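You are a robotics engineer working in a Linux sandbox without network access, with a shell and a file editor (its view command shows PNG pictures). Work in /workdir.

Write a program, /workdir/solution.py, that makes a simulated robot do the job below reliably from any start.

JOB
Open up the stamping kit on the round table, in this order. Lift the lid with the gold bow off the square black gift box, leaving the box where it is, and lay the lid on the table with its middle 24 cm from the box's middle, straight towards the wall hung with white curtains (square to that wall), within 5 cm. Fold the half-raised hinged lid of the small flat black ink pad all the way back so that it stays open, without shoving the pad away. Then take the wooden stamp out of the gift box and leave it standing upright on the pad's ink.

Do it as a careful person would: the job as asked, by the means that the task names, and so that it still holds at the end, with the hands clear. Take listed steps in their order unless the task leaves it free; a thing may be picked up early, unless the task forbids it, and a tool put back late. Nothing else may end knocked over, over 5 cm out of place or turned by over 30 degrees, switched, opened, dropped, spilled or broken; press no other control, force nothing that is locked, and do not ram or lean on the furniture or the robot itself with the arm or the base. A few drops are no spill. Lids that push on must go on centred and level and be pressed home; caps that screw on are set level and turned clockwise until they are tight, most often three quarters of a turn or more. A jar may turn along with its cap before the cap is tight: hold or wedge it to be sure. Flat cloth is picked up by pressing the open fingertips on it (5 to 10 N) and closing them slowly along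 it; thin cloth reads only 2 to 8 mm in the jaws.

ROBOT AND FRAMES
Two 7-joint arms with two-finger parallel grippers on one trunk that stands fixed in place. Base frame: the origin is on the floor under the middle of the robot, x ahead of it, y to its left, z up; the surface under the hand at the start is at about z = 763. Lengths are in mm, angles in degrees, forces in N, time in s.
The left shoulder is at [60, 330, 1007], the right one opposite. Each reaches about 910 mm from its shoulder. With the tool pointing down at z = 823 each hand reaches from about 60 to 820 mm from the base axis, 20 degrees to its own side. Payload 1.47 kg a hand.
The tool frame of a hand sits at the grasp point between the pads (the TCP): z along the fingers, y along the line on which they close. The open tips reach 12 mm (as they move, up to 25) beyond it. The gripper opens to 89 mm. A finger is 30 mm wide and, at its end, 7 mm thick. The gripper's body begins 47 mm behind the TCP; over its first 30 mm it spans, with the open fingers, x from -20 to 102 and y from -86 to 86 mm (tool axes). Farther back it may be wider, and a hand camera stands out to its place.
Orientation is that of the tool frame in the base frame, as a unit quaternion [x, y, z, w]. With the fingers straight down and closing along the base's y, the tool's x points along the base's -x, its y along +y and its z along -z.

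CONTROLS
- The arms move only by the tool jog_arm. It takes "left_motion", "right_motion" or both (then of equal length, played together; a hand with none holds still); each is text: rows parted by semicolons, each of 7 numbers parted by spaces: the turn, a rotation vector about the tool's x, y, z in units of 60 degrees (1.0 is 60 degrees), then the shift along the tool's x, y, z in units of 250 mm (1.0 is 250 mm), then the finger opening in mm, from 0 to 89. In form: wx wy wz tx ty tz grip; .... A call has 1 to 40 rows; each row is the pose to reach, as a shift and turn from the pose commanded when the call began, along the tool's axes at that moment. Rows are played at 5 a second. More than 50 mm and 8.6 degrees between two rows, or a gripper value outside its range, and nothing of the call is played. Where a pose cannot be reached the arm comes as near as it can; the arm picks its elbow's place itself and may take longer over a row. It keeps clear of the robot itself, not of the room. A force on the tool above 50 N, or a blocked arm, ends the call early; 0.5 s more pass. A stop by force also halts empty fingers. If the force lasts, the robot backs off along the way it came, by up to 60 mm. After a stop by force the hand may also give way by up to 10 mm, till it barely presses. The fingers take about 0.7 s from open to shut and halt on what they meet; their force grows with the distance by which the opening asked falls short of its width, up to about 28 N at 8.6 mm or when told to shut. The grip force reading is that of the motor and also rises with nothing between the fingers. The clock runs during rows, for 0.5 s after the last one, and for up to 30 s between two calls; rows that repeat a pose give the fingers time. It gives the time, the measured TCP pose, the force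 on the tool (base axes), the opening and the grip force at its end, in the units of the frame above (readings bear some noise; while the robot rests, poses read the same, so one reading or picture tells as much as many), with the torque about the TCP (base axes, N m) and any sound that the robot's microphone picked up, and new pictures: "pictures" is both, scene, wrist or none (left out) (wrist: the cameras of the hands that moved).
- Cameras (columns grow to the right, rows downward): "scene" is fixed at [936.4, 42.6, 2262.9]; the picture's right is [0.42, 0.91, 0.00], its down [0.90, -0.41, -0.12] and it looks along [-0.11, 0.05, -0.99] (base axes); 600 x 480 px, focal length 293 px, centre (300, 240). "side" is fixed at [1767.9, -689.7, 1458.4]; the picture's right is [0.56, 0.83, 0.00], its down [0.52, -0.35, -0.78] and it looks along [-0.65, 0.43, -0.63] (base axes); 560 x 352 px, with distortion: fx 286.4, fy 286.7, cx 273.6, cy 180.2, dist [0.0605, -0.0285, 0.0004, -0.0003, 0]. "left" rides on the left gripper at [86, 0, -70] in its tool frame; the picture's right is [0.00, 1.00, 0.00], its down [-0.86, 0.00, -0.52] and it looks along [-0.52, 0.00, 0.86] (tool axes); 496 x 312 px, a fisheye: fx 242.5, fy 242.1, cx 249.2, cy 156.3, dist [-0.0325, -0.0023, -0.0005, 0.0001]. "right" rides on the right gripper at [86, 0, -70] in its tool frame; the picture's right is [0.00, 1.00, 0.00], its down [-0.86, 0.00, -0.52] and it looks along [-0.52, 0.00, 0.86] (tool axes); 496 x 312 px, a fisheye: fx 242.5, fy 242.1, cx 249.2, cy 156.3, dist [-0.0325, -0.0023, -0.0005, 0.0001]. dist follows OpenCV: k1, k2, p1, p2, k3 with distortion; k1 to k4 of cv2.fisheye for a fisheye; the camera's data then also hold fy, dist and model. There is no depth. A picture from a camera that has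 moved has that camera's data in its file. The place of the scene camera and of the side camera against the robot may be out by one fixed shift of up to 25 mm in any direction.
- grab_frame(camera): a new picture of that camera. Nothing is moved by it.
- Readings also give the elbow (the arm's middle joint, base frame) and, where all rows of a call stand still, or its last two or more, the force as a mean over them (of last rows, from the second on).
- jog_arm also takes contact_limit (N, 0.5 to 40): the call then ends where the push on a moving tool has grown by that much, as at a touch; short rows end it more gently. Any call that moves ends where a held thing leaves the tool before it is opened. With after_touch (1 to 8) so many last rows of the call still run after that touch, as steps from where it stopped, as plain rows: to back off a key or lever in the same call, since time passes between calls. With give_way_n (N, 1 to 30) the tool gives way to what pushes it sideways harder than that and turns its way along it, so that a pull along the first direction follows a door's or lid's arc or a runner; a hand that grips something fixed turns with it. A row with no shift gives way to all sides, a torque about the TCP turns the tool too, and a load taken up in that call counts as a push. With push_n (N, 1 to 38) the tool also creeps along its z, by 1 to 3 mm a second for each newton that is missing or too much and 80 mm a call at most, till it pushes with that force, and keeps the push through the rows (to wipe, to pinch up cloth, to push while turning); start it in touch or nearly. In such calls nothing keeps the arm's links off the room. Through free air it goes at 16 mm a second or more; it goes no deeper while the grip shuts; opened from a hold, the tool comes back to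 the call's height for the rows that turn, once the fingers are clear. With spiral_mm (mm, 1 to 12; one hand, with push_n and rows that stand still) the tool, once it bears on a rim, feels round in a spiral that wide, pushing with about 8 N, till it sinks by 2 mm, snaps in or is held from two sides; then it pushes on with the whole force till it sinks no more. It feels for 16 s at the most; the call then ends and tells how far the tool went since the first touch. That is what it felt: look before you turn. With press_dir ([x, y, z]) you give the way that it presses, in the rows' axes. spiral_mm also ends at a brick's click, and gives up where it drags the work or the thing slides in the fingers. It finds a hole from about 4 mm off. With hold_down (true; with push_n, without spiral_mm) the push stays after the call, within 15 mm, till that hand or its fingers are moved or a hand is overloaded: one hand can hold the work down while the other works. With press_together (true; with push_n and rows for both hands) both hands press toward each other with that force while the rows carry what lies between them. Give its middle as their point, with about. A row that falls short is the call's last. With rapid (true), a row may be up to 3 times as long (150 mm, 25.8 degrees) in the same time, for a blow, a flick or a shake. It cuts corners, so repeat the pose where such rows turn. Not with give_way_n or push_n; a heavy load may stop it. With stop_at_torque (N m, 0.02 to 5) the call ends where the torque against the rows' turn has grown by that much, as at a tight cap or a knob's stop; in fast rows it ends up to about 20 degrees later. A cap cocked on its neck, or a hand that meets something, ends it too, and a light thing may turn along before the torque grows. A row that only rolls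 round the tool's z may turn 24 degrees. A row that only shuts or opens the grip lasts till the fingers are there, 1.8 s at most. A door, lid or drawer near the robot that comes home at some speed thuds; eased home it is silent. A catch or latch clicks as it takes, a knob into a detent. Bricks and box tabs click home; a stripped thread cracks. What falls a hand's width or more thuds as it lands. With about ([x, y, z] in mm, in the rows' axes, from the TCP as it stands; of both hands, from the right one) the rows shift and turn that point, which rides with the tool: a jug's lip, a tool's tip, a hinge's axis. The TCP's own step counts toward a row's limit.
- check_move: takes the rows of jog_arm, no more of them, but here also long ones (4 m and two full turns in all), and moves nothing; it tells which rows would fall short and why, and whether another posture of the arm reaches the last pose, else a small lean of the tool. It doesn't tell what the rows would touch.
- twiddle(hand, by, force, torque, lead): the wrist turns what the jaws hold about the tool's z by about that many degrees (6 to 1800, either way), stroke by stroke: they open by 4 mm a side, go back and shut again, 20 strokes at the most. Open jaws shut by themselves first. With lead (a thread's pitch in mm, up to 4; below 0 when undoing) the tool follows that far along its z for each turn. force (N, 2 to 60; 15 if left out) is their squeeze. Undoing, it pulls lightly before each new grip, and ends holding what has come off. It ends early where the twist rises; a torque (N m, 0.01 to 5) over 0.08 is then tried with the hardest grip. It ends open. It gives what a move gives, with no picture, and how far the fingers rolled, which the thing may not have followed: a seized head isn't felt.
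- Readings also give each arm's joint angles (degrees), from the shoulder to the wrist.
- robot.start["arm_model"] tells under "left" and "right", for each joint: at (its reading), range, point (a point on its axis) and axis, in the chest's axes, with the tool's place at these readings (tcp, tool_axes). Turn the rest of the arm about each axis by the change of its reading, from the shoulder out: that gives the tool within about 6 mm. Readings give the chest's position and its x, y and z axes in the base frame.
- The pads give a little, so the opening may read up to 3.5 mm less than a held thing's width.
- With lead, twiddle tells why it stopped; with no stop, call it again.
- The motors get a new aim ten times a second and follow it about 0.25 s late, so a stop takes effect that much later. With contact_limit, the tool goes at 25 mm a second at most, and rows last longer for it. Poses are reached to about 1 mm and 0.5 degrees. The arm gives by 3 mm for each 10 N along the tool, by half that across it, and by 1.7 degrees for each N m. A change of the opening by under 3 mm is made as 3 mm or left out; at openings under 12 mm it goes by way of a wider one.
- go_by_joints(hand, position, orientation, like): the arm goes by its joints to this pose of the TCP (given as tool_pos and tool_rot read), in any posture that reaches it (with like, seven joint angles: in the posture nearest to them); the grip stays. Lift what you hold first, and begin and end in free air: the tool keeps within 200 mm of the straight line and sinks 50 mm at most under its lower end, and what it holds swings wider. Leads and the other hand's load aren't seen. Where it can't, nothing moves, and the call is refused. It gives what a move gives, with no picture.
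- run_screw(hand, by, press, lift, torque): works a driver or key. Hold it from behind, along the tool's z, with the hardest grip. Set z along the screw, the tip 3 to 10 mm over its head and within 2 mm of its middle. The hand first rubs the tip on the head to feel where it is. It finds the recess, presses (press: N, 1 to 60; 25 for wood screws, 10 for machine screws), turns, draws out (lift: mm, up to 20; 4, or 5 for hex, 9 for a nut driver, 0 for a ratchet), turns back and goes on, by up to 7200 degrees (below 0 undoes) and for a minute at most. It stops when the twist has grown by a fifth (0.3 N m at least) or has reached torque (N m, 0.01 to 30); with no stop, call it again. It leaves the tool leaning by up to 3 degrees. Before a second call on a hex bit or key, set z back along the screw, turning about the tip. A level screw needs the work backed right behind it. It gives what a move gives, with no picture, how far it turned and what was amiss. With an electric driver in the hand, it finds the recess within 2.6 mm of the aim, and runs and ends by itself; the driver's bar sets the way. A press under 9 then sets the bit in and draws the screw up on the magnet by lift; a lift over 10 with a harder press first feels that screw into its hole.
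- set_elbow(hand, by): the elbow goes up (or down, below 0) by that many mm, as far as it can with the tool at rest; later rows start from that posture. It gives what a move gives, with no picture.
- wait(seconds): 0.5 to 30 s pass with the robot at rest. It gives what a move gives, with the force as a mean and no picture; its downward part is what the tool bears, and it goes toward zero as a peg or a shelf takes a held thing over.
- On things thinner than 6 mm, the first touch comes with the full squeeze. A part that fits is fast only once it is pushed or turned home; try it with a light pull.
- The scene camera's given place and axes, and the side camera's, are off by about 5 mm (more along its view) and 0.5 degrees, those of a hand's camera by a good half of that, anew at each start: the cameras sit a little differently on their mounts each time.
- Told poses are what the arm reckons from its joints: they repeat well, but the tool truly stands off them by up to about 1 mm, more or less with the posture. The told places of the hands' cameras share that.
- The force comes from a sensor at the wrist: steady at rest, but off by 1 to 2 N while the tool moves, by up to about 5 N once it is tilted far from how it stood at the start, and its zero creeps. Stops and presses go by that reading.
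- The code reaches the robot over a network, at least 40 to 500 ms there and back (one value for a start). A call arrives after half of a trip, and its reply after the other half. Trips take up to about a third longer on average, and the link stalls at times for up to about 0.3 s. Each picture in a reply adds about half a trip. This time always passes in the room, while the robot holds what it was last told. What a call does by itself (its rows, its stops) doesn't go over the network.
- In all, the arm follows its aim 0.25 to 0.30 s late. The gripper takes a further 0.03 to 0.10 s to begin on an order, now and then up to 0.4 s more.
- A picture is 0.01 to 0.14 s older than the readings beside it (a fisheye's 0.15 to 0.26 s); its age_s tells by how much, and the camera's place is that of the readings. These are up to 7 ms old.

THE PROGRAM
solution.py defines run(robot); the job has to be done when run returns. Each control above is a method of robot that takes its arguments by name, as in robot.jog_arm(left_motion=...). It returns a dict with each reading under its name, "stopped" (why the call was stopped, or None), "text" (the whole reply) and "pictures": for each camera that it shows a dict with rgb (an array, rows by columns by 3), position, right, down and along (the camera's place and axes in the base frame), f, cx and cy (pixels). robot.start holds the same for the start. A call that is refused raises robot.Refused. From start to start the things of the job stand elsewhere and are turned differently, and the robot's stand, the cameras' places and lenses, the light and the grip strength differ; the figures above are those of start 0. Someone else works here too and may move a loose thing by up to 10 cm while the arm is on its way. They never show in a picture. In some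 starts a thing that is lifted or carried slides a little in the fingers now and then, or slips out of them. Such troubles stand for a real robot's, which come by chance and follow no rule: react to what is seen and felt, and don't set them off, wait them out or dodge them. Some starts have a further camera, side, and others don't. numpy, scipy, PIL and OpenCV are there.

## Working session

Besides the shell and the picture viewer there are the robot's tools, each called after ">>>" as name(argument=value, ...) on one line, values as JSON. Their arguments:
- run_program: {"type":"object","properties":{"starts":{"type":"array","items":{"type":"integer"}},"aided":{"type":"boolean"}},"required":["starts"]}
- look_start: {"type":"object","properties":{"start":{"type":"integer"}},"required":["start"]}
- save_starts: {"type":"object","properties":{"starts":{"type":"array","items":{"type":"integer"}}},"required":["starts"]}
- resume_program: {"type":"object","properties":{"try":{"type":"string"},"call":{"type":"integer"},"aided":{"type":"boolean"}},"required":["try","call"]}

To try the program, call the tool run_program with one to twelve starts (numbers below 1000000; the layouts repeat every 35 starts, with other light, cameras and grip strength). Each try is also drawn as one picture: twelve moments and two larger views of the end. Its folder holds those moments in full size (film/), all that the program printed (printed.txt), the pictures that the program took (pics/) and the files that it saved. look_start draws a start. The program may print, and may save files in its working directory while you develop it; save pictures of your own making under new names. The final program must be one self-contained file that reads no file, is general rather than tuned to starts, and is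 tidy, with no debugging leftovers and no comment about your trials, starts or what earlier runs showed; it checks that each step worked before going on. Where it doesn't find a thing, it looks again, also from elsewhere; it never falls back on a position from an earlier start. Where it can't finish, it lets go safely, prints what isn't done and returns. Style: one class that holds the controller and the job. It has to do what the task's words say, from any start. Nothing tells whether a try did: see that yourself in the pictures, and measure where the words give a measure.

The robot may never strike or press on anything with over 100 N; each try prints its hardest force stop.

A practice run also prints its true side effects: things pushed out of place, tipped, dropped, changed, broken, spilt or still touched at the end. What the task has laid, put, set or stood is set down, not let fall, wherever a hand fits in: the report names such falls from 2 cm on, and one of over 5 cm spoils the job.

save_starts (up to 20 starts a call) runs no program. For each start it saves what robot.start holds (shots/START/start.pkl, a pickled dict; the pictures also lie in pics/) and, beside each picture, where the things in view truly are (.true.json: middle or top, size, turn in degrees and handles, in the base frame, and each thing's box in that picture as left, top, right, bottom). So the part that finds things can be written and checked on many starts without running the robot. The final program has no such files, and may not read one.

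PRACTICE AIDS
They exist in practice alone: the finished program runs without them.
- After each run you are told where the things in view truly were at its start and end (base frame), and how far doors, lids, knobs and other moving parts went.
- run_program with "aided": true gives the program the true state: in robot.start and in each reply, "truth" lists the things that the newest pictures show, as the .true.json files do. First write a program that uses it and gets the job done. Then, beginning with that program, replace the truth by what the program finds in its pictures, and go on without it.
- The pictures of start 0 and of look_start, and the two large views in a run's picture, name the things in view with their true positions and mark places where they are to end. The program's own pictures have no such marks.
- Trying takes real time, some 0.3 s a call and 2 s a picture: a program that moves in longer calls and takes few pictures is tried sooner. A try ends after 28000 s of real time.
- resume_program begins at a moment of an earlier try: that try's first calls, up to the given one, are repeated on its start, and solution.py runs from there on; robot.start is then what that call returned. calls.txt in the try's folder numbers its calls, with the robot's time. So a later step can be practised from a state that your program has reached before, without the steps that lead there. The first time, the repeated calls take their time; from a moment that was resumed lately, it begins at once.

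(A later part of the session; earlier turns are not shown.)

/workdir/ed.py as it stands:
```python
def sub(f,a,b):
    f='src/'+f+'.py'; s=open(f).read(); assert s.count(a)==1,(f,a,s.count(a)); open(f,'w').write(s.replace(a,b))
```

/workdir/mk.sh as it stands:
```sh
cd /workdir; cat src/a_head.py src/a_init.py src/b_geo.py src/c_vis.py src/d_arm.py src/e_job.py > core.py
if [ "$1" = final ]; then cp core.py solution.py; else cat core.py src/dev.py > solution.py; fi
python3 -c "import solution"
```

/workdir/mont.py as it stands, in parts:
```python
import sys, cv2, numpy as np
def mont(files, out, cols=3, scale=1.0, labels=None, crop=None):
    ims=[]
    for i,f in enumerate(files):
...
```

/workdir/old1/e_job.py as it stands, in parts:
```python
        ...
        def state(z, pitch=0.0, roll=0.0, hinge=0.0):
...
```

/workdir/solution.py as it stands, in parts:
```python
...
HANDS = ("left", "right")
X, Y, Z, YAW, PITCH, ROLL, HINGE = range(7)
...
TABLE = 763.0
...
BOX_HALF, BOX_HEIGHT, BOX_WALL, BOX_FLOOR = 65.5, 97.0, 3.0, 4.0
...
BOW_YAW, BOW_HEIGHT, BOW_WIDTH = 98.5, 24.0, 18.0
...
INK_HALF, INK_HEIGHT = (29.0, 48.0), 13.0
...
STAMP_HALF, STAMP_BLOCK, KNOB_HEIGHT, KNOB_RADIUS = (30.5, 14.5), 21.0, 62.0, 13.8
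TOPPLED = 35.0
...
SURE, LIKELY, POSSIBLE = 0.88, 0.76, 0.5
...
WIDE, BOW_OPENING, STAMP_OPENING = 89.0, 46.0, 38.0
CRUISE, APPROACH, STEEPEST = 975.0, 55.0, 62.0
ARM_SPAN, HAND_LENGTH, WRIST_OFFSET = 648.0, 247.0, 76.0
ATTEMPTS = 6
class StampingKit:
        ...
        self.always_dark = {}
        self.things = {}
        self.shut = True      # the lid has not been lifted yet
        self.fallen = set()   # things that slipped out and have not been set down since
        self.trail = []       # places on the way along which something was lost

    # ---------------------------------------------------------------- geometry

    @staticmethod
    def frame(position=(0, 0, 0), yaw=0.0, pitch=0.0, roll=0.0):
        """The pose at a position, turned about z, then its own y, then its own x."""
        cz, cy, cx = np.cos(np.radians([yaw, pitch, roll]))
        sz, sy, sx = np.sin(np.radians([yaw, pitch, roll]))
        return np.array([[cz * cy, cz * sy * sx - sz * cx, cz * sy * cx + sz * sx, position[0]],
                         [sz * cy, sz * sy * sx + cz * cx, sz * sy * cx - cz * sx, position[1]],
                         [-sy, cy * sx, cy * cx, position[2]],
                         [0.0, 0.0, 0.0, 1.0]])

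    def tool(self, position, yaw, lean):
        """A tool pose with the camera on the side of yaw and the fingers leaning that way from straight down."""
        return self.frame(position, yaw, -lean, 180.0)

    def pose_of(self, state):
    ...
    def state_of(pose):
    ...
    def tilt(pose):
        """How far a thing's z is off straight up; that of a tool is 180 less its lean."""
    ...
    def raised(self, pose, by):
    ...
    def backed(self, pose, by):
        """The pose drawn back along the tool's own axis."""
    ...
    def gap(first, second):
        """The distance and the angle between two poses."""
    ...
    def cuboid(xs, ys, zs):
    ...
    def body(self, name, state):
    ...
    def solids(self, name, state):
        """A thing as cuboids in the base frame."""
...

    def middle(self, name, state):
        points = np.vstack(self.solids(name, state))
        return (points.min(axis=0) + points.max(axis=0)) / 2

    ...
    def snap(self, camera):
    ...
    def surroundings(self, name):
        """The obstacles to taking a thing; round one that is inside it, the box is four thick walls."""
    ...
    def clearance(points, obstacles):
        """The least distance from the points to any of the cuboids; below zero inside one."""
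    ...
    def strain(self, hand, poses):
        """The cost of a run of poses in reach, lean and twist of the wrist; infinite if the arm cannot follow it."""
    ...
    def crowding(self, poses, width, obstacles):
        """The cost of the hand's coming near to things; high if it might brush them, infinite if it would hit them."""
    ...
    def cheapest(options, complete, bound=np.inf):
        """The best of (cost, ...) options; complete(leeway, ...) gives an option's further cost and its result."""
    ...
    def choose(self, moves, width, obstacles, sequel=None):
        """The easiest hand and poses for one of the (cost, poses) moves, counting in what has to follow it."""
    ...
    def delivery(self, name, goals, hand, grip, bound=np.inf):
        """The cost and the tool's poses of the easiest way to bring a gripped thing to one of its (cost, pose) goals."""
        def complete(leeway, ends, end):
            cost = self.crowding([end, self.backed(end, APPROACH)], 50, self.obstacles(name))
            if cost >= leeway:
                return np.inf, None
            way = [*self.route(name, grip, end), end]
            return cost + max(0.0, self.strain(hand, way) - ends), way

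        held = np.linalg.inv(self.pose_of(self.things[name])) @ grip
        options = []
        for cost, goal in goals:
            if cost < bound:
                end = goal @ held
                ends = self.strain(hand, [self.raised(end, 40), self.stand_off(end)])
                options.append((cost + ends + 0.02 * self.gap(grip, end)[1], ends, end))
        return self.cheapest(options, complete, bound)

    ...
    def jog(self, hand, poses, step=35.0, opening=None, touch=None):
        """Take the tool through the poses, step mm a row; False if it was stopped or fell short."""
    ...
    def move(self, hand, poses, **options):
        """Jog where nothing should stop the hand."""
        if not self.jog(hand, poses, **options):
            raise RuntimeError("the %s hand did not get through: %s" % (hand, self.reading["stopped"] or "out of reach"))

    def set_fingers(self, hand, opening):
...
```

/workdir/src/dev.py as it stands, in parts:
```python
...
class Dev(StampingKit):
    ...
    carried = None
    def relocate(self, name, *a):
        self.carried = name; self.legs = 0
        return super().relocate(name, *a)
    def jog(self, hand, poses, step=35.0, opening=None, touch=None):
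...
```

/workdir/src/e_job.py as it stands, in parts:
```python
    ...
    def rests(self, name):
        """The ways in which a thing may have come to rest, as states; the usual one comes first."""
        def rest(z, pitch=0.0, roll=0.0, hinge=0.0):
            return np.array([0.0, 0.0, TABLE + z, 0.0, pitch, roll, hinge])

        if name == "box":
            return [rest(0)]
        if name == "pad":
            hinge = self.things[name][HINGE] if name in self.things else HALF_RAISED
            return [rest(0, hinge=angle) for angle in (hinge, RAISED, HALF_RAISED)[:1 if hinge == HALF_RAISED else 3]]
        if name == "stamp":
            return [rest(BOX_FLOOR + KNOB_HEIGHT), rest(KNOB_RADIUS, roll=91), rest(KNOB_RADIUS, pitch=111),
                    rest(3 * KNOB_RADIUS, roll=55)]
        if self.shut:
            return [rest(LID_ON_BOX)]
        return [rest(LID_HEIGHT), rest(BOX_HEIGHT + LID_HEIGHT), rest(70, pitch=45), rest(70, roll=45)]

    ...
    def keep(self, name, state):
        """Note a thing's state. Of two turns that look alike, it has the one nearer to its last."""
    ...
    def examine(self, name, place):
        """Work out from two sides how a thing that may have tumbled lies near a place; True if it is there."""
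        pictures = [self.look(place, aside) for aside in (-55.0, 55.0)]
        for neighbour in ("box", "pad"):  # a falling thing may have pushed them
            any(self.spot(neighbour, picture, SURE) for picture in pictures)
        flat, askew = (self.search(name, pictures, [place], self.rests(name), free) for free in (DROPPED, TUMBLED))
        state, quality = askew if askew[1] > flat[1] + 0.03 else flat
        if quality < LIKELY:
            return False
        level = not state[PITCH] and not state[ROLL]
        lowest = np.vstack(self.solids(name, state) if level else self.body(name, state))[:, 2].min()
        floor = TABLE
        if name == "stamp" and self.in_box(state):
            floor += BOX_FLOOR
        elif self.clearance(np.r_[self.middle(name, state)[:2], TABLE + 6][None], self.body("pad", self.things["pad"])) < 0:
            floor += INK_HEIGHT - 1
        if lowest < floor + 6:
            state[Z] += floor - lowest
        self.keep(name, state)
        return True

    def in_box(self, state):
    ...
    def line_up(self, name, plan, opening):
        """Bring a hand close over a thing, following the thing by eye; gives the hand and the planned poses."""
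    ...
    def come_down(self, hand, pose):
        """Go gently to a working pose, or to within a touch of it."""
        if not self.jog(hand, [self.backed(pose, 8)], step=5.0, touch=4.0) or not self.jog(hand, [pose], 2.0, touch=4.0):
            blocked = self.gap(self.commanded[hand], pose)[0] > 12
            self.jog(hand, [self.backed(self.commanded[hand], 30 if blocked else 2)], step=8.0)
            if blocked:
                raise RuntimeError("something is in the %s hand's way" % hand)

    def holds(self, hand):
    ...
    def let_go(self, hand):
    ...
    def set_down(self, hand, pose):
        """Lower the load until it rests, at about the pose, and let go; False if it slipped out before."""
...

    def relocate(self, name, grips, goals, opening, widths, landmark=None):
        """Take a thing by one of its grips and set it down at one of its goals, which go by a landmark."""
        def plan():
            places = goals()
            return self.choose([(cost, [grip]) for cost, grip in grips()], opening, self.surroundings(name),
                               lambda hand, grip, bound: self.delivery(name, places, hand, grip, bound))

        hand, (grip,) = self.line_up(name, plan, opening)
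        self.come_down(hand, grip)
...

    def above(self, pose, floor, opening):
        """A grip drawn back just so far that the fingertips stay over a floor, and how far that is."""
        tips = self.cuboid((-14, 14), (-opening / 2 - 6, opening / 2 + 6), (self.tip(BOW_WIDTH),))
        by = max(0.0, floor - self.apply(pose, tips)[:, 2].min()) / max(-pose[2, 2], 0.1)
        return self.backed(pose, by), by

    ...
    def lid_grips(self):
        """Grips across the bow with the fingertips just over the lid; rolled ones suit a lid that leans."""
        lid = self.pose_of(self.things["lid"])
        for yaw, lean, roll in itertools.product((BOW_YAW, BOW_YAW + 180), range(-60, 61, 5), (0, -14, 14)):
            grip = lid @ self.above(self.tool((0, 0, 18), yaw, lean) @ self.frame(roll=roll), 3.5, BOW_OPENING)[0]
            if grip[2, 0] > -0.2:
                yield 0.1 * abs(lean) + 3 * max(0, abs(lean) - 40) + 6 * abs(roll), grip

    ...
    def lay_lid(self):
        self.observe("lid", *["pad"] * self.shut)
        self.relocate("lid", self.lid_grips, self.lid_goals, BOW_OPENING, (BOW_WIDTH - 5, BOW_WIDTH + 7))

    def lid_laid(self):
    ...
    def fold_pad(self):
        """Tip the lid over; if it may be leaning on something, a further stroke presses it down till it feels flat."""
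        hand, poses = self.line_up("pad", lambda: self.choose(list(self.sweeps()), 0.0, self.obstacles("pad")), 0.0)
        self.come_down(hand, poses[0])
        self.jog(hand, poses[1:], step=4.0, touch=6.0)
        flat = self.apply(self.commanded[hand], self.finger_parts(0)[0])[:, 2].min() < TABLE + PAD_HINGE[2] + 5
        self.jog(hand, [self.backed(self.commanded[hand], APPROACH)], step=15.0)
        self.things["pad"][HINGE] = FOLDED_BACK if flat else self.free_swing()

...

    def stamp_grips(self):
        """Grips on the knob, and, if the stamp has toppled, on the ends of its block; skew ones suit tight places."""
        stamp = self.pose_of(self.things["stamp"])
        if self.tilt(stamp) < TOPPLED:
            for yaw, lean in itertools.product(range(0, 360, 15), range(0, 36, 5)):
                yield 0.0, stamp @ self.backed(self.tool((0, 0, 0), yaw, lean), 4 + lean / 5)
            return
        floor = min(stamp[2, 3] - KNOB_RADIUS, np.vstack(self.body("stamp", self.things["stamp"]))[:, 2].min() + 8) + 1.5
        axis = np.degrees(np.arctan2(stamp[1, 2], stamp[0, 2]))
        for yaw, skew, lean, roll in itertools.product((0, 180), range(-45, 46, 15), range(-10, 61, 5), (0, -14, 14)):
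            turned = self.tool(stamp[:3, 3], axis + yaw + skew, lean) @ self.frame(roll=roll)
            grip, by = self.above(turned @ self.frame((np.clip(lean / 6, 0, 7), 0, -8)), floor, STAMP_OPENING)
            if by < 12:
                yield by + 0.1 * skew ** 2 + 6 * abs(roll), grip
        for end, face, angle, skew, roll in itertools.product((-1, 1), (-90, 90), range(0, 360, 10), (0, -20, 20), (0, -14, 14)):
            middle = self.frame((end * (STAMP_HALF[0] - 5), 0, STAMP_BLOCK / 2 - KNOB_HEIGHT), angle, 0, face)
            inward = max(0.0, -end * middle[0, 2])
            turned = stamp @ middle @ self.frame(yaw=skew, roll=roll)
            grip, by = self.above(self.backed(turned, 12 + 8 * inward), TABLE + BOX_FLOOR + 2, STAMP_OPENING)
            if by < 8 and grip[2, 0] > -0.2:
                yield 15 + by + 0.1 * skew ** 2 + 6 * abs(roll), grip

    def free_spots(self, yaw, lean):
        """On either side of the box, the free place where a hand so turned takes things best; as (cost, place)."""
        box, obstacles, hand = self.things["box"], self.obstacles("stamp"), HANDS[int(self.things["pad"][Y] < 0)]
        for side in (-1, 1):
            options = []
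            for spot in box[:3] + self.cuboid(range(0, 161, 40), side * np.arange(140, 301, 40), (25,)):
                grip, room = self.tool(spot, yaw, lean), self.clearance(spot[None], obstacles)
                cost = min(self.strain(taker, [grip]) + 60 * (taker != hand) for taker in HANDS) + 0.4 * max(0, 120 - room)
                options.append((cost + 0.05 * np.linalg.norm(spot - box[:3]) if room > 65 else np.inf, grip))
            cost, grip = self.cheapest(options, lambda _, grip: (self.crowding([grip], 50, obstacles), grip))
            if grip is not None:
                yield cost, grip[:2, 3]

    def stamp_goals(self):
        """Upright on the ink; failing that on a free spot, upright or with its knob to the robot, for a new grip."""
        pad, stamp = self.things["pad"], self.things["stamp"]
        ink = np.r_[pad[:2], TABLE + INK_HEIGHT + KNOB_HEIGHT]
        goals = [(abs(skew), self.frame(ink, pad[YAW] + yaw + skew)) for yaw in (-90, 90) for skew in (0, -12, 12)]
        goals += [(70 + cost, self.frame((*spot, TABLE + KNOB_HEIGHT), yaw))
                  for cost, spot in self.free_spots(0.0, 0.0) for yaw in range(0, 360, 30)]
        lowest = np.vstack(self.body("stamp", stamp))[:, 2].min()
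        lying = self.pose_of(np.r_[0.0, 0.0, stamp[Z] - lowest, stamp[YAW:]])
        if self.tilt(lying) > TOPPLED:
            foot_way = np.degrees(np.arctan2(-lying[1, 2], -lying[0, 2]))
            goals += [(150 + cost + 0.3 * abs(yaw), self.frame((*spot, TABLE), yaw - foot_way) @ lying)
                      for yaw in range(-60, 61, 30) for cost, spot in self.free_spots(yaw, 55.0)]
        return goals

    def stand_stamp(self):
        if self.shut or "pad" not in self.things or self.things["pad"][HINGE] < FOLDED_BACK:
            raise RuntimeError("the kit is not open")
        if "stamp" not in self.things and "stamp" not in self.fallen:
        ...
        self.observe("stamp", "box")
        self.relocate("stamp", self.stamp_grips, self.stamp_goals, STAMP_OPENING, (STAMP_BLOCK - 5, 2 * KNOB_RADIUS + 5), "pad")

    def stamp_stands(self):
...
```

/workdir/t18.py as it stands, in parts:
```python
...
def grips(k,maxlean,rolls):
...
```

```bash
cd /workdir && python3 - <<'E'
from ed import sub
sub('d_arm','''"""The cost and the tool's poses of the easiest way to bring a gripped thing to one of its (cost, pose) goals."""''',
 '''"""The cost and the tool's poses of the easiest way to bring a gripped thing to one of (cost, pose) goals."""''')
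sub('d_arm','''            raise RuntimeError("the %s hand did not get through: %s" % (hand, self.reading["stopped"] or "out of reach"))''',
 '''            raise RuntimeError("the %s hand was held up: %s" % (hand, self.reading["stopped"] or "out of reach"))''')
sub('b_geo','''    def middle(self, name, state):
''','''    @staticmethod
    def lowest(parts):
        return min(part[:, 2].min() for part in parts)

    def middle(self, name, state):
''')
sub('e_job','''        level = not state[PITCH] and not state[ROLL]
        lowest = np.vstack(self.solids(name, state) if level else self.body(name, state))[:, 2].min()
        floor = TABLE
        if name == "stamp" and self.in_box(state):
            floor += BOX_FLOOR
        elif self.clearance(np.r_[self.middle(name, state)[:2], TABLE + 6][None], self.body("pad", self.things["pad"])) < 0:
            floor += INK_HEIGHT - 1
        if lowest < floor + 6:
            state[Z] += floor - lowest
        self.keep(name, state)
        return True
''','''        self.keep(name, self.settled(name, state))
        return True

    def settled(self, name, state):
        """The state moved onto the table, the box's floor or the pad, if the thing is within a hair of it."""
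        lowest = self.lowest(self.body(name, state) if state[PITCH] or state[ROLL] else self.solids(name, state))
        beneath, floor = np.r_[self.middle(name, state)[:2], TABLE + 6], TABLE
        if name == "stamp" and self.in_box(state):
            floor += BOX_FLOOR
        elif self.clearance(beneath[None], self.body("pad", self.things["pad"])) < 0:
            floor += INK_HEIGHT - 1
        return state + (floor - lowest) * np.eye(7)[Z] if lowest < floor + 6 else state
''')
sub('e_job','''        if not self.jog(hand, [self.backed(pose, 8)], step=5.0, touch=4.0) or not self.jog(hand, [pose], 2.0, touch=4.0):
''','''        if not (self.jog(hand, [self.backed(pose, 8)], 5.0, touch=4.0) and self.jog(hand, [pose], 2.0, touch=4.0)):
''')
s=open('src/e_job.py').read()
a=s.index('    def relocate('); b=s.index('    def above(')
s=s[:a]+'''    def take(self, name, grips, goals, opening, widths):
        """Close a hand on a thing, by that of its grips from which it gets to a goal most easily; gives the hand."""
        def plan():
            places = goals()
            return self.choose([(cost, [grip]) for cost, grip in grips()], opening, self.surroundings(name),
                               lambda hand, grip, bound: self.delivery(name, places, hand, grip, bound))

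        hand, (grip,) = self.line_up(name, plan, opening)
        self.come_down(hand, grip)
        self.set_fingers(hand, opening - 8)
        if not widths[0] < self.set_fingers(hand, 0.0) < widths[1]:
            self.let_go(hand)
            raise RuntimeError("the fingers missed the %s" % name)
        return hand

    def has_moved(self, name, hand):
        before = self.pose_of(self.things[name])
        self.spot(name, self.snap(hand), SURE)
        return max(self.gap(before, self.pose_of(self.things[name]))) >= 6

    def put(self, name, hand, goals, landmark=None):
        """Carry a held thing to one of its goals, which follow a landmark, and set it down there."""
        start = self.commanded[hand]
        load = np.linalg.inv(start) @ self.pose_of(self.things[name])
        for _ in range(3):
            way = self.delivery(name, goals(), hand, self.commanded[hand])[1]
            arrived = way and self.jog(hand, way[:1], step=7.0) and self.jog(hand, way[1:-1], step=13.0)
            self.things[name] = self.state_of(self.commanded[hand] @ load)
            if not (arrived and landmark and self.has_moved(landmark, hand)):
                break
        height = self.lowest(self.solids(name, self.things[name])) - TABLE
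        end = way[-1] if arrived else self.raised(self.commanded[hand], -height)
        if self.holds(hand) and self.set_down(hand, end):
            self.fallen.discard(name)
            self.things[name] = self.state_of(end @ load)
            return
        self.fallen.add(name)
        self.trail = [start[:3, 3] + share * (end - start)[:3, 3] for share in (0.6, 1.0)]
        del self.things[name]
        raise RuntimeError("the %s slipped out of the fingers" % name)

'''+s[b:]
a=s.index('    def stamp_grips('); b=s.index('    def stamp_goals(')
s=s[:a]+'''    def stamp_grips(self):
        """Grips on the knob of a standing stamp, or else those for a toppled one."""
        stamp = self.pose_of(self.things["stamp"])
        if self.tilt(stamp) >= TOPPLED:
            return [*self.knob_grips(stamp), *self.block_grips(stamp)]
        return [(0.0, stamp @ self.backed(self.tool((0, 0, 0), yaw, lean), 4 + lean / 5))
                for yaw, lean in itertools.product(range(0, 360, 15), range(0, 36, 5))]

    def knob_grips(self, stamp):
        """Grips on a toppled stamp's knob; skew and rolled ones suit tight places."""
        floor = min(stamp[2, 3] - KNOB_RADIUS, self.lowest(self.body("stamp", self.things["stamp"])) + 8) + 1.5
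        axis = np.degrees(np.arctan2(stamp[1, 2], stamp[0, 2]))
        for yaw, skew, lean, roll in itertools.product((0, 180), range(-45, 46, 15), range(-10, 61, 5), ROLLS):
            turned = self.tool(stamp[:3, 3], axis + yaw + skew, lean) @ self.frame(roll=roll)
            grip, by = self.above(turned @ self.frame((np.clip(lean / 6, 0, 7), 0, -8)), floor, STAMP_OPENING)
            if by < 12:
                yield by + 0.1 * skew ** 2 + 6 * abs(roll), grip

    def block_grips(self, stamp):
        """Grips on the ends of a toppled stamp's block."""
        for end, face, angle in itertools.product((-1, 1), (-90, 90), range(0, 360, 10)):
            middle = self.frame((end * (STAMP_HALF[0] - 5), 0, STAMP_BLOCK / 2 - KNOB_HEIGHT), angle, 0, face)
            inward = max(0.0, -end * middle[0, 2])
            for skew, roll in itertools.product((0, -20, 20), ROLLS):
                turned = stamp @ middle @ self.frame(yaw=skew, roll=roll)
                grip, by = self.above(self.backed(turned, 12 + 8 * inward), TABLE + BOX_FLOOR + 2, STAMP_OPENING)
                if by < 8 and grip[2, 0] > -0.2:
                    yield 15 + by + 0.1 * skew ** 2 + 6 * abs(roll), grip

    def free_spots(self, yaw, lean):
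        """On either side of the box, the free place where a hand so turned takes things best; as (cost, place)."""
        box, obstacles, by_pad = self.things["box"], self.obstacles("stamp"), HANDS[int(self.things["pad"][Y] < 0)]
        for side in (-1, 1):
            options = []
            for spot in box[:3] + self.cuboid(range(0, 161, 40), side * np.arange(140, 301, 40), (25,)):
                grip, room = self.tool(spot, yaw, lean), self.clearance(spot[None], obstacles)
                if room > 65:
                    cost = min(self.strain(hand, [grip]) + 60 * (hand != by_pad) for hand in HANDS)
                    options.append((cost + 0.4 * max(0, 120 - room) + 0.05 * np.linalg.norm(spot - box[:3]), grip))
            cost, grip = self.cheapest(options, lambda _, grip: (self.crowding([grip], 50, obstacles), grip))
            if grip is not None:
                yield cost, grip[:2, 3]

'''+s[b:]
open('src/e_job.py','w').write(s)
sub('e_job','''        lowest = np.vstack(self.body("stamp", stamp))[:, 2].min()
        lying = self.pose_of(np.r_[0.0, 0.0, stamp[Z] - lowest, stamp[YAW:]])''','''        lying = self.pose_of(np.r_[0.0, 0.0, stamp[Z] - self.lowest(self.body("stamp", stamp)), stamp[YAW:]])''')
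sub('e_job','''        self.relocate("lid", self.lid_grips, self.lid_goals, BOW_OPENING, (BOW_WIDTH - 5, BOW_WIDTH + 7))
''','''        hand = self.take("lid", self.lid_grips, self.lid_goals, BOW_OPENING, (BOW_WIDTH - 5, BOW_WIDTH + 7))
        self.shut = False
        self.put("lid", hand, self.lid_goals)
''')
sub('e_job','''        self.relocate("stamp", self.stamp_grips, self.stamp_goals, STAMP_OPENING, (STAMP_BLOCK - 5, 2 * KNOB_RADIUS + 5), "pad")
''','''        widths = STAMP_BLOCK - 5, 2 * KNOB_RADIUS + 5
        hand = self.take("stamp", self.stamp_grips, self.stamp_goals, STAMP_OPENING, widths)
        self.put("stamp", hand, self.stamp_goals, landmark="pad")
''')
sub('e_job','range(-60, 61, 5), (0, -14, 14)):','range(-60, 61, 5), ROLLS):')
sub('e_job','''        hand, poses = self.line_up("pad", lambda''','''        if self.shut:
            raise RuntimeError("the box has to be opened first")
        hand, poses = self.line_up("pad", lambda''')
sub('a_head','CRUISE, APPROACH, STEEPEST = 975.0, 55.0, 62.0\n','CRUISE, APPROACH, STEEPEST, ROLLS = 975.0, 55.0, 62.0, (0, -14, 14)\n')
sub('dev','''    def relocate(self, name, *a):
        self.carried = name; self.legs = 0
        return super().relocate(name, *a)''','''    def put(self, name, *a, **k):
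        self.carried = name; self.legs = 0
        return super().put(name, *a, **k)''')
E
sh mk.sh final; awk 'length>120{print FNR": "length": "$0}' solution.py; python3 t17.py 24 in near; wc -l solution.py
```

```text
in [((0, 'i'), 4), ((1, 'X'), 5), ((1, 'li'), 8), ((1, 'lui'), 1), ((2, 'li'), 6)] max 2s [1, 7, 14, 15, 21]
near [((0, 'i'), 8), ((1, 'i'), 1), ((1, 'li'), 14), ((2, 'i'), 1)] max 2s []
1123 solution.py
```

>>> run_program(starts=[100,101,102,103,104,105,106,107,108,109,110,111])

```text
start 100: the program ran to its end; ended at 127 s after 66 calls; force stops 0; side effects: none; picture: runs/018_start100/film.png
truly, at the start (base frame, mm): box lid middle [570.0, 120.0, 860.0], turned -90.0 degrees; far round table top [1101.0, 118.0, 763.0], turned -90.0 degrees; ink pad lid middle [521.0, -64.0, 813.0], turned to 70.0 degrees (shut 0.0, open 178.0); ink pad top [505.0, -34.0, 776.0], turned -152.0 degrees; gift box middle [570.0, 120.0, 811.0], turned -90.0 degrees; ink pad middle [505.0, -34.0, 771.0], turned -152.0 degrees
truly, at the end (base frame, mm): box lid middle [809.0, 118.0, 789.0], turned 1.0 degrees; far round table top [1101.0, 118.0, 763.0], turned -90.0 degrees; ink pad lid middle [541.0, -100.0, 766.0], turned to 178.0 degrees (shut 0.0, open 178.0); rubber stamp middle [505.0, -37.0, 815.0], turned 28.0 degrees; ink pad top [506.0, -35.0, 776.0], turned -152.0 degrees; gift box middle [569.0, 120.0, 811.0], turned -90.0 degrees
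truly, parts that move: ink pad lid turns from 0 (shut) to 178 (open) degrees: 70 at the start, 70 to 178 on the way, 178 at the end; pointed stand chandelier turns from -35 (shut) to 35 (open) degrees: 0 at the start, 0 to 0 on the way, 0 at the end

start 101: the program ran to its end; ended at 299 s after 145 calls; force stops 0; side effects: none; picture: runs/018_start101/film.png
truly, at the start (base frame, mm): box lid middle [520.0, 170.0, 860.0], turned -90.0 degrees; far round table top [1051.0, 168.0, 763.0], turned -90.0 degrees; ink pad lid middle [747.0, -104.0, 813.0], turned to 70.0 degrees (shut 0.0, open 178.0); ink pad top [729.0, -132.0, 776.0], turned -33.0 degrees; gift box middle [520.0, 170.0, 811.0], turned -90.0 degrees; ink pad middle [729.0, -132.0, 771.0], turned -33.0 degrees
truly, at the end (base frame, mm): box lid middle [759.0, 169.0, 789.0], turned 1.0 degrees; far round table top [1051.0, 168.0, 763.0], turned -90.0 degrees; ink pad lid middle [771.0, -69.0, 766.0], turned to 178.0 degrees (shut 0.0, open 178.0); rubber stamp middle [727.0, -131.0, 815.0], turned -33.0 degrees; ink pad top [729.0, -132.0, 776.0], turned -34.0 degrees; gift box middle [522.0, 170.0, 811.0], turned -90.0 degrees
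truly, parts that move: ink pad lid turns from 0 (shut) to 178 (open) degrees: 70 at the start, 70 to 178 on the way, 178 at the end; pointed stand chandelier turns from -35 (shut) to 35 (open) degrees: 0 at the start, 0 to 0 on the way, 0 at the end

start 102: the program ran to its end; ended at 130 s after 70 calls; force stops 0; side effects: none; picture: runs/018_start102/film.png
truly, at the start (base frame, mm): box lid middle [520.0, 120.0, 860.0], turned -90.0 degrees; far round table top [1051.0, 118.0, 763.0], turned -90.0 degrees; ink pad lid middle [566.0, -73.0, 813.0], turned to 70.0 degrees (shut 0.0, open 178.0); ink pad top [600.0, -77.0, 776.0], turned 83.0 degrees; gift box middle [520.0, 120.0, 811.0], turned -90.0 degrees; ink pad middle [600.0, -77.0, 771.0], turned 83.0 degrees
truly, at the end (base frame, mm): box lid middle [758.0, 119.0, 789.0], turned 1.0 degrees; far round table top [1051.0, 118.0, 763.0], turned -90.0 degrees; ink pad lid middle [525.0, -67.0, 766.0], turned to 178.0 degrees (shut 0.0, open 178.0); rubber stamp middle [601.0, -76.0, 815.0], turned -97.0 degrees; ink pad top [600.0, -77.0, 776.0], turned 83.0 degrees; gift box middle [519.0, 120.0, 811.0], turned -90.0 degrees
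truly, parts that move: ink pad lid turns from 0 (shut) to 178 (open) degrees: 70 at the start, 70 to 178 on the way, 178 at the end; pointed stand chandelier turns from -35 (shut) to 35 (open) degrees: 0 at the start, 0 to 0 on the way, 0 at the end

start 103: the program ran to its end; ended at 122 s after 71 calls; force stops 0; side effects: none; picture: runs/018_start103/film.png
truly, at the start (base frame, mm): box lid middle [520.0, 120.0, 860.0], turned -90.0 degrees; far round table top [1051.0, 118.0, 763.0], turned -90.0 degrees; ink pad lid middle [390.0, -126.0, 813.0], turned to 70.0 degrees (shut 0.0, open 178.0); ink pad top [424.0, -123.0, 776.0], turned 94.0 degrees; gift box middle [520.0, 120.0, 811.0], turned -90.0 degrees; ink pad middle [424.0, -123.0, 771.0], turned 94.0 degrees
truly, at the end (base frame, mm): box lid middle [758.0, 117.0, 789.0], turned 1.0 degrees; far round table top [1051.0, 118.0, 763.0], turned -90.0 degrees; ink pad lid middle [350.0, -129.0, 766.0], turned to 178.0 degrees (shut 0.0, open 178.0); rubber stamp middle [425.0, -123.0, 815.0], turned -85.0 degrees; ink pad top [424.0, -124.0, 776.0], turned 94.0 degrees; ink pad middle [424.0, -124.0, 771.0], turned 94.0 degrees; gift box middle [519.0, 120.0, 811.0], turned -90.0 degrees
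truly, parts that move: ink pad lid turns from 0 (shut) to 178 (open) degrees: 70 at the start, 70 to 178 on the way, 178 at the end; pointed stand chandelier turns from -35 (shut) to 35 (open) degrees: 0 at the start, 0 to 0 on the way, 0 at the end

start 104: the program ran to its end; ended at 173 s after 98 calls; force stops 0; side effects: none; picture: runs/018_start104/film.png
truly, at the start (base frame, mm): box lid middle [520.0, 120.0, 860.0], turned -90.0 degrees; far round table top [1051.0, 118.0, 763.0], turned -90.0 degrees; ink pad lid middle [745.0, -244.0, 813.0], turned to 70.0 degrees (shut 0.0, open 178.0); ink pad top [713.0, -233.0, 776.0], turned -110.0 degrees; gift box middle [520.0, 120.0, 811.0], turned -90.0 degrees; ink pad middle [713.0, -233.0, 771.0], turned -110.0 degrees
truly, at the end (base frame, mm): box lid middle [759.0, 118.0, 789.0], turned 1.0 degrees; far round table top [1051.0, 118.0, 763.0], turned -90.0 degrees; ink pad lid middle [784.0, -258.0, 766.0], turned to 178.0 degrees (shut 0.0, open 178.0); rubber stamp middle [713.0, -233.0, 815.0], turned -107.0 degrees; ink pad top [713.0, -232.0, 776.0], turned -110.0 degrees; gift box middle [519.0, 120.0, 811.0], turned -90.0 degrees
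truly, parts that move: ink pad lid turns from 0 (shut) to 178 (open) degrees: 70 at the start, 70 to 178 on the way, 178 at the end; pointed stand chandelier turns from -35 (shut) to 35 (open) degrees: 0 at the start, 0 to 0 on the way, 0 at the end

start 105: the program ran to its end; ended at 124 s after 66 calls; force stops 0; side effects: none; picture: runs/018_start105/film.png
truly, at the start (base frame, mm): box lid middle [520.0, 120.0, 860.0], turned -90.0 degrees; far round table top [1051.0, 118.0, 763.0], turned -90.0 degrees; ink pad lid middle [406.0, -28.0, 813.0], turned to 70.0 degrees (shut 0.0, open 178.0); ink pad top [372.0, -33.0, 776.0], turned -80.0 degrees; gift box middle [520.0, 120.0, 811.0], turned -90.0 degrees; ink pad middle [372.0, -33.0, 771.0], turned -80.0 degrees
truly, at the end (base frame, mm): box lid middle [759.0, 118.0, 789.0], turned 1.0 degrees; far round table top [1051.0, 118.0, 763.0], turned -90.0 degrees; ink pad lid middle [446.0, -21.0, 766.0], turned to 178.0 degrees (shut 0.0, open 178.0); rubber stamp middle [374.0, -33.0, 815.0], turned -81.0 degrees; ink pad top [373.0, -33.0, 776.0], turned -80.0 degrees; gift box middle [519.0, 120.0, 811.0], turned -90.0 degrees
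truly, parts that move: ink pad lid turns from 0 (shut) to 178 (open) degrees: 70 at the start, 70 to 178 on the way, 178 at the end; pointed stand chandelier turns from -35 (shut) to 35 (open) degrees: 0 at the start, 0 to 0 on the way, 0 at the end

start 106: the program ran to its end; ended at 137 s after 75 calls; force stops 0; side effects: none; picture: runs/018_start106/film.png
truly, at the start (base frame, mm): box lid middle [570.0, 120.0, 860.0], turned -90.0 degrees; far round table top [1101.0, 118.0, 763.0], turned -90.0 degrees; ink pad lid middle [575.0, -106.0, 813.0], turned to 70.0 degrees (shut 0.0, open 178.0); ink pad top [609.0, -102.0, 776.0], turned 96.0 degrees; gift box middle [570.0, 120.0, 811.0], turned -90.0 degrees; ink pad middle [609.0, -102.0, 771.0], turned 96.0 degrees
truly, at the end (base frame, mm): box lid middle [810.0, 117.0, 789.0], turned 1.0 degrees; far round table top [1101.0, 118.0, 763.0], turned -90.0 degrees; ink pad lid middle [534.0, -110.0, 766.0], turned to 178.0 degrees (shut 0.0, open 178.0); rubber stamp middle [612.0, -102.0, 815.0], turned -85.0 degrees; ink pad top [609.0, -102.0, 776.0], turned 96.0 degrees; gift box middle [570.0, 120.0, 811.0], turned -90.0 degrees
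truly, parts that move: ink pad lid turns from 0 (shut) to 178 (open) degrees: 70 at the start, 70 to 178 on the way, 178 at the end; pointed stand chandelier turns from -35 (shut) to 35 (open) degrees: 0 at the start, 0 to 0 on the way, 0 at the end

start 107: the program ran to its end; ended at 149 s after 76 calls; force stops 0; side effects: none; picture: runs/018_start107/film.png
truly, at the start (base frame, mm): box lid middle [570.0, 170.0, 860.0], turned -90.0 degrees; far round table top [1101.0, 168.0, 763.0], turned -90.0 degrees; ink pad lid middle [651.0, -347.0, 813.0], turned to 70.0 degrees (shut 0.0, open 178.0); ink pad top [626.0, -324.0, 776.0], turned -133.0 degrees; ink pad middle [626.0, -324.0, 771.0], turned -133.0 degrees
truly, at the end (base frame, mm): box lid middle [811.0, 170.0, 789.0], turned 1.0 degrees; far round table top [1101.0, 168.0, 763.0], turned -90.0 degrees; ink pad lid middle [681.0, -375.0, 766.0], turned to 178.0 degrees (shut 0.0, open 178.0); rubber stamp middle [622.0, -322.0, 815.0], turned -135.0 degrees; ink pad top [626.0, -324.0, 776.0], turned -133.0 degrees; ink pad middle [626.0, -324.0, 771.0], turned -133.0 degrees; gift box middle [570.0, 170.0, 811.0], turned -90.0 degrees
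truly, parts that move: ink pad lid turns from 0 (shut) to 178 (open) degrees: 70 at the start, 70 to 178 on the way, 178 at the end; pointed stand chandelier turns from -35 (shut) to 35 (open) degrees: 0 at the start, 0 to 0 on the way, 0 at the end

start 108: the program ran to its end; ended at 166 s after 87 calls; force stops 0; side effects: none; picture: runs/018_start108/film.png
truly, at the start (base frame, mm): box lid middle [520.0, 120.0, 860.0], turned -90.0 degrees; far round table top [1051.0, 118.0, 763.0], turned -90.0 degrees; ink pad lid middle [360.0, -76.0, 813.0], turned to 70.0 degrees (shut 0.0, open 178.0); ink pad top [377.0, -46.0, 776.0], turned 152.0 degrees; gift box middle [520.0, 120.0, 811.0], turned -90.0 degrees; ink pad middle [377.0, -46.0, 771.0], turned 152.0 degrees
truly, at the end (base frame, mm): box lid middle [759.0, 118.0, 789.0], turned 1.0 degrees; far round table top [1051.0, 118.0, 763.0], turned -90.0 degrees; ink pad lid middle [341.0, -113.0, 766.0], turned to 178.0 degrees (shut 0.0, open 178.0); rubber stamp middle [379.0, -39.0, 815.0], turned -25.0 degrees; ink pad top [376.0, -47.0, 776.0], turned 152.0 degrees; gift box middle [520.0, 120.0, 811.0], turned -90.0 degrees
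truly, parts that move: ink pad lid turns from 0 (shut) to 178 (open) degrees: 70 at the start, 70 to 178 on the way, 178 at the end; pointed stand chandelier turns from -35 (shut) to 35 (open) degrees: 0 at the start, 0 to 0 on the way, 0 at the end

start 109: the program ran to its end; ended at 127 s after 72 calls; force stops 0; side effects: none; picture: runs/018_start109/film.png
truly, at the start (base frame, mm): box lid middle [570.0, 120.0, 860.0], turned -90.0 degrees; far round table top [1101.0, 118.0, 763.0], turned -90.0 degrees; ink pad lid middle [621.0, -280.0, 813.0], turned to 70.0 degrees (shut 0.0, open 178.0); ink pad top [655.0, -284.0, 776.0], turned 84.0 degrees; gift box middle [570.0, 120.0, 811.0], turned -90.0 degrees; ink pad middle [655.0, -284.0, 771.0], turned 84.0 degrees
truly, at the end (base frame, mm): box lid middle [810.0, 120.0, 789.0], turned 1.0 degrees; far round table top [1101.0, 118.0, 763.0], turned -90.0 degrees; ink pad lid middle [580.0, -276.0, 766.0], turned to 178.0 degrees (shut 0.0, open 178.0); rubber stamp middle [656.0, -284.0, 815.0], turned -95.0 degrees; ink pad top [655.0, -284.0, 776.0], turned 84.0 degrees; ink pad middle [655.0, -284.0, 771.0], turned 84.0 degrees; gift box middle [570.0, 120.0, 811.0], turned -89.0 degrees
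truly, parts that move: ink pad lid turns from 0 (shut) to 178 (open) degrees: 70 at the start, 70 to 178 on the way, 178 at the end; pointed stand chandelier turns from -35 (shut) to 35 (open) degrees: 0 at the start, 0 to 0 on the way, 0 at the end

start 110: the program ran to its end; ended at 152 s after 75 calls; force stops 0; side effects: none; picture: runs/018_start110/film.png
truly, at the start (base frame, mm): box lid middle [520.0, 120.0, 860.0], turned -90.0 degrees; far round table top [1051.0, 118.0, 763.0], turned -90.0 degrees; ink pad lid middle [666.0, -93.0, 813.0], turned to 70.0 degrees (shut 0.0, open 178.0); ink pad top [680.0, -124.0, 776.0], turned 23.0 degrees; gift box middle [520.0, 120.0, 811.0], turned -90.0 degrees; ink pad middle [680.0, -124.0, 771.0], turned 23.0 degrees
truly, at the end (base frame, mm): box lid middle [760.0, 119.0, 789.0], turned 1.0 degrees; far round table top [1051.0, 118.0, 763.0], turned -90.0 degrees; ink pad lid middle [651.0, -55.0, 766.0], turned to 178.0 degrees (shut 0.0, open 178.0); rubber stamp middle [681.0, -125.0, 815.0], turned 21.0 degrees; ink pad top [680.0, -124.0, 776.0], turned 23.0 degrees; gift box middle [520.0, 120.0, 811.0], turned -90.0 degrees
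truly, parts that move: ink pad lid turns from 0 (shut) to 178 (open) degrees: 70 at the start, 70 to 178 on the way, 178 at the end; pointed stand chandelier turns from -35 (shut) to 35 (open) degrees: 0 at the start, 0 to 0 on the way, 0 at the end

start 111: the program ran to its end; ended at 134 s after 76 calls; force stops 0; side effects: none; picture: runs/018_start111/film.png
truly, at the start (base frame, mm): box lid middle [520.0, 120.0, 860.0], turned -90.0 degrees; far round table top [1051.0, 118.0, 763.0], turned -90.0 degrees; ink pad lid middle [638.0, -274.0, 813.0], turned to 70.0 degrees (shut 0.0, open 178.0); ink pad top [612.0, -295.0, 776.0], turned -52.0 degrees; gift box middle [520.0, 120.0, 811.0], turned -90.0 degrees; ink pad middle [612.0, -295.0, 771.0], turned -52.0 degrees
truly, at the end (base frame, mm): box lid middle [760.0, 118.0, 789.0], turned 1.0 degrees; far round table top [1051.0, 118.0, 763.0], turned -90.0 degrees; ink pad lid middle [671.0, -249.0, 766.0], turned to 178.0 degrees (shut 0.0, open 178.0); rubber stamp middle [613.0, -296.0, 815.0], turned -53.0 degrees; ink pad top [612.0, -295.0, 776.0], turned -52.0 degrees; ink pad middle [612.0, -295.0, 771.0], turned -52.0 degrees; gift box middle [520.0, 119.0, 811.0], turned -90.0 degrees
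truly, parts that move: ink pad lid turns from 0 (shut) to 178 (open) degrees: 70 at the start, 70 to 178 on the way, 178 at the end; pointed stand chandelier turns from -35 (shut) to 35 (open) degrees: 0 at the start, 0 to 0 on the way, 0 at the end
```

```bash
cd /workdir; for s in 101 104 108; do echo == $s; cat runs/018_start$s/printed.txt; ls runs/018_start$s; cut -c1-110 runs/018_start$s/calls.txt | awk 'NR>40' | head -12; done; grep -il "left the tool" runs/018_start*/* 2>/dev/null
```

```text
== 101
calls.txt
film
film.png
pics
printed.txt
solution.py
41 84.1 s jog_arm
42 85.5 s jog_arm
43 87.6 s jog_arm
44 87.9 s grab_frame
45 90.3 s go_by_joints
46 92.3 s go_by_joints
47 92.6 s grab_frame
48 95.3 s go_by_joints
49 97.7 s go_by_joints
50 98.0 s grab_frame
51 100.3 s jog_arm
52 100.6 s grab_frame
== 104
calls.txt
film
film.png
pics
printed.txt
solution.py
41 73.9 s jog_arm
42 74.0 s grab_frame
43 76.0 s go_by_joints
44 78.0 s go_by_joints
45 78.1 s grab_frame
46 80.8 s go_by_joints
47 83.6 s go_by_joints
48 83.7 s grab_frame
49 86.5 s jog_arm
50 86.7 s grab_frame
51 89.6 s jog_arm
52 91.2 s jog_arm
== 108
calls.txt
film
film.png
pics
printed.txt
solution.py
41 78.8 s grab_frame
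42 81.3 s jog_arm
43 81.6 s grab_frame
44 83.8 s jog_arm
45 84.0 s grab_frame
46 86.1 s jog_arm
47 86.3 s grab_frame
48 89.7 s jog_arm
49 91.7 s jog_arm
50 97.2 s jog_arm
51 99.0 s jog_arm
52 100.7 s jog_arm
```

View /workdir/runs/018_start101/film.png

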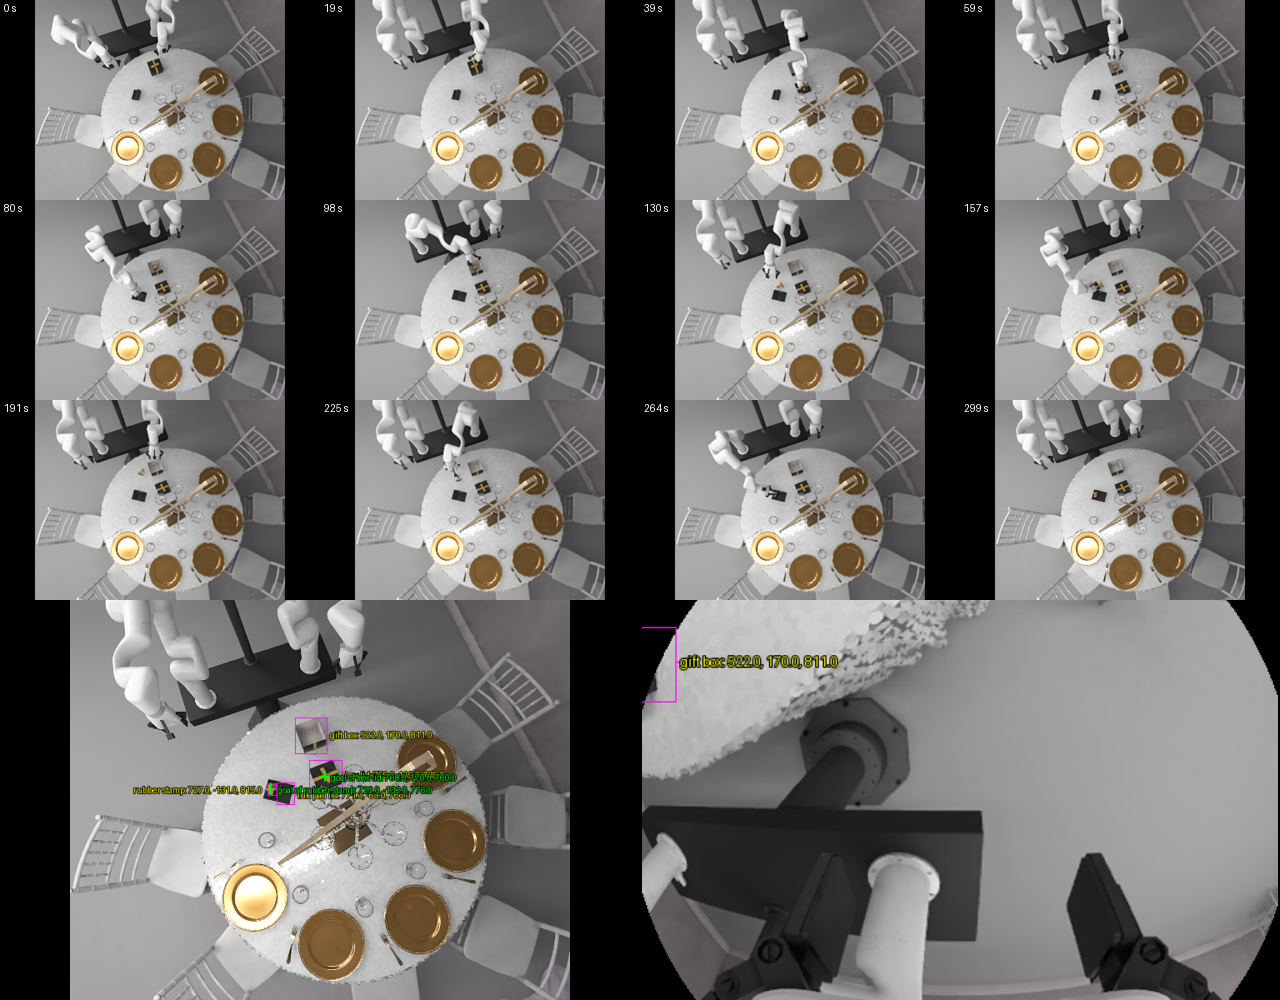

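```bash
cd /workdir && cat > t20.py <<'E'
import sys,glob,cv2
from mont import mont
ims=[];lab=[]
for a in sys.argv[1:]:
    run,lo=a.split(':')
    T={int(l.split()[0]):l.split()[1] for l in open(f'runs/{run}/calls.txt') if l.split()[0].isdigit()}
    for f in sorted(glob.glob(f'runs/{run}/pics/*.png')):
        b=f.split('/')[-1]
        if int(b[:3])>=int(lo): ims.append(cv2.resize(cv2.imread(f),(496,312))); lab.append(run[9:]+' '+b[:-4])
print(len(ims)); mont(ims,'v/a.png',6,0.55,lab)
E
ls runs/018_start104/pics | grep png | tr '\n' ' '; python3 t20.py 018_start104:11 018_start108:11
```

```text
000_left.png 000_right.png 000_scene.png 000_side.png 004_left.png 007_right.png 011_left.png 013_left.png 032_left.png 035_left.png 038_right.png 041_right.png 043_right.png 054_right.png 057_left.png 061_right.png 064_right.png 078_right.png 081_right.png 084_right.png 088_left.png 091_right.png 093_right.png 102_right.png 110_right.png 114_left.png 116_left.png 119_right.png 122_right.png 43
```

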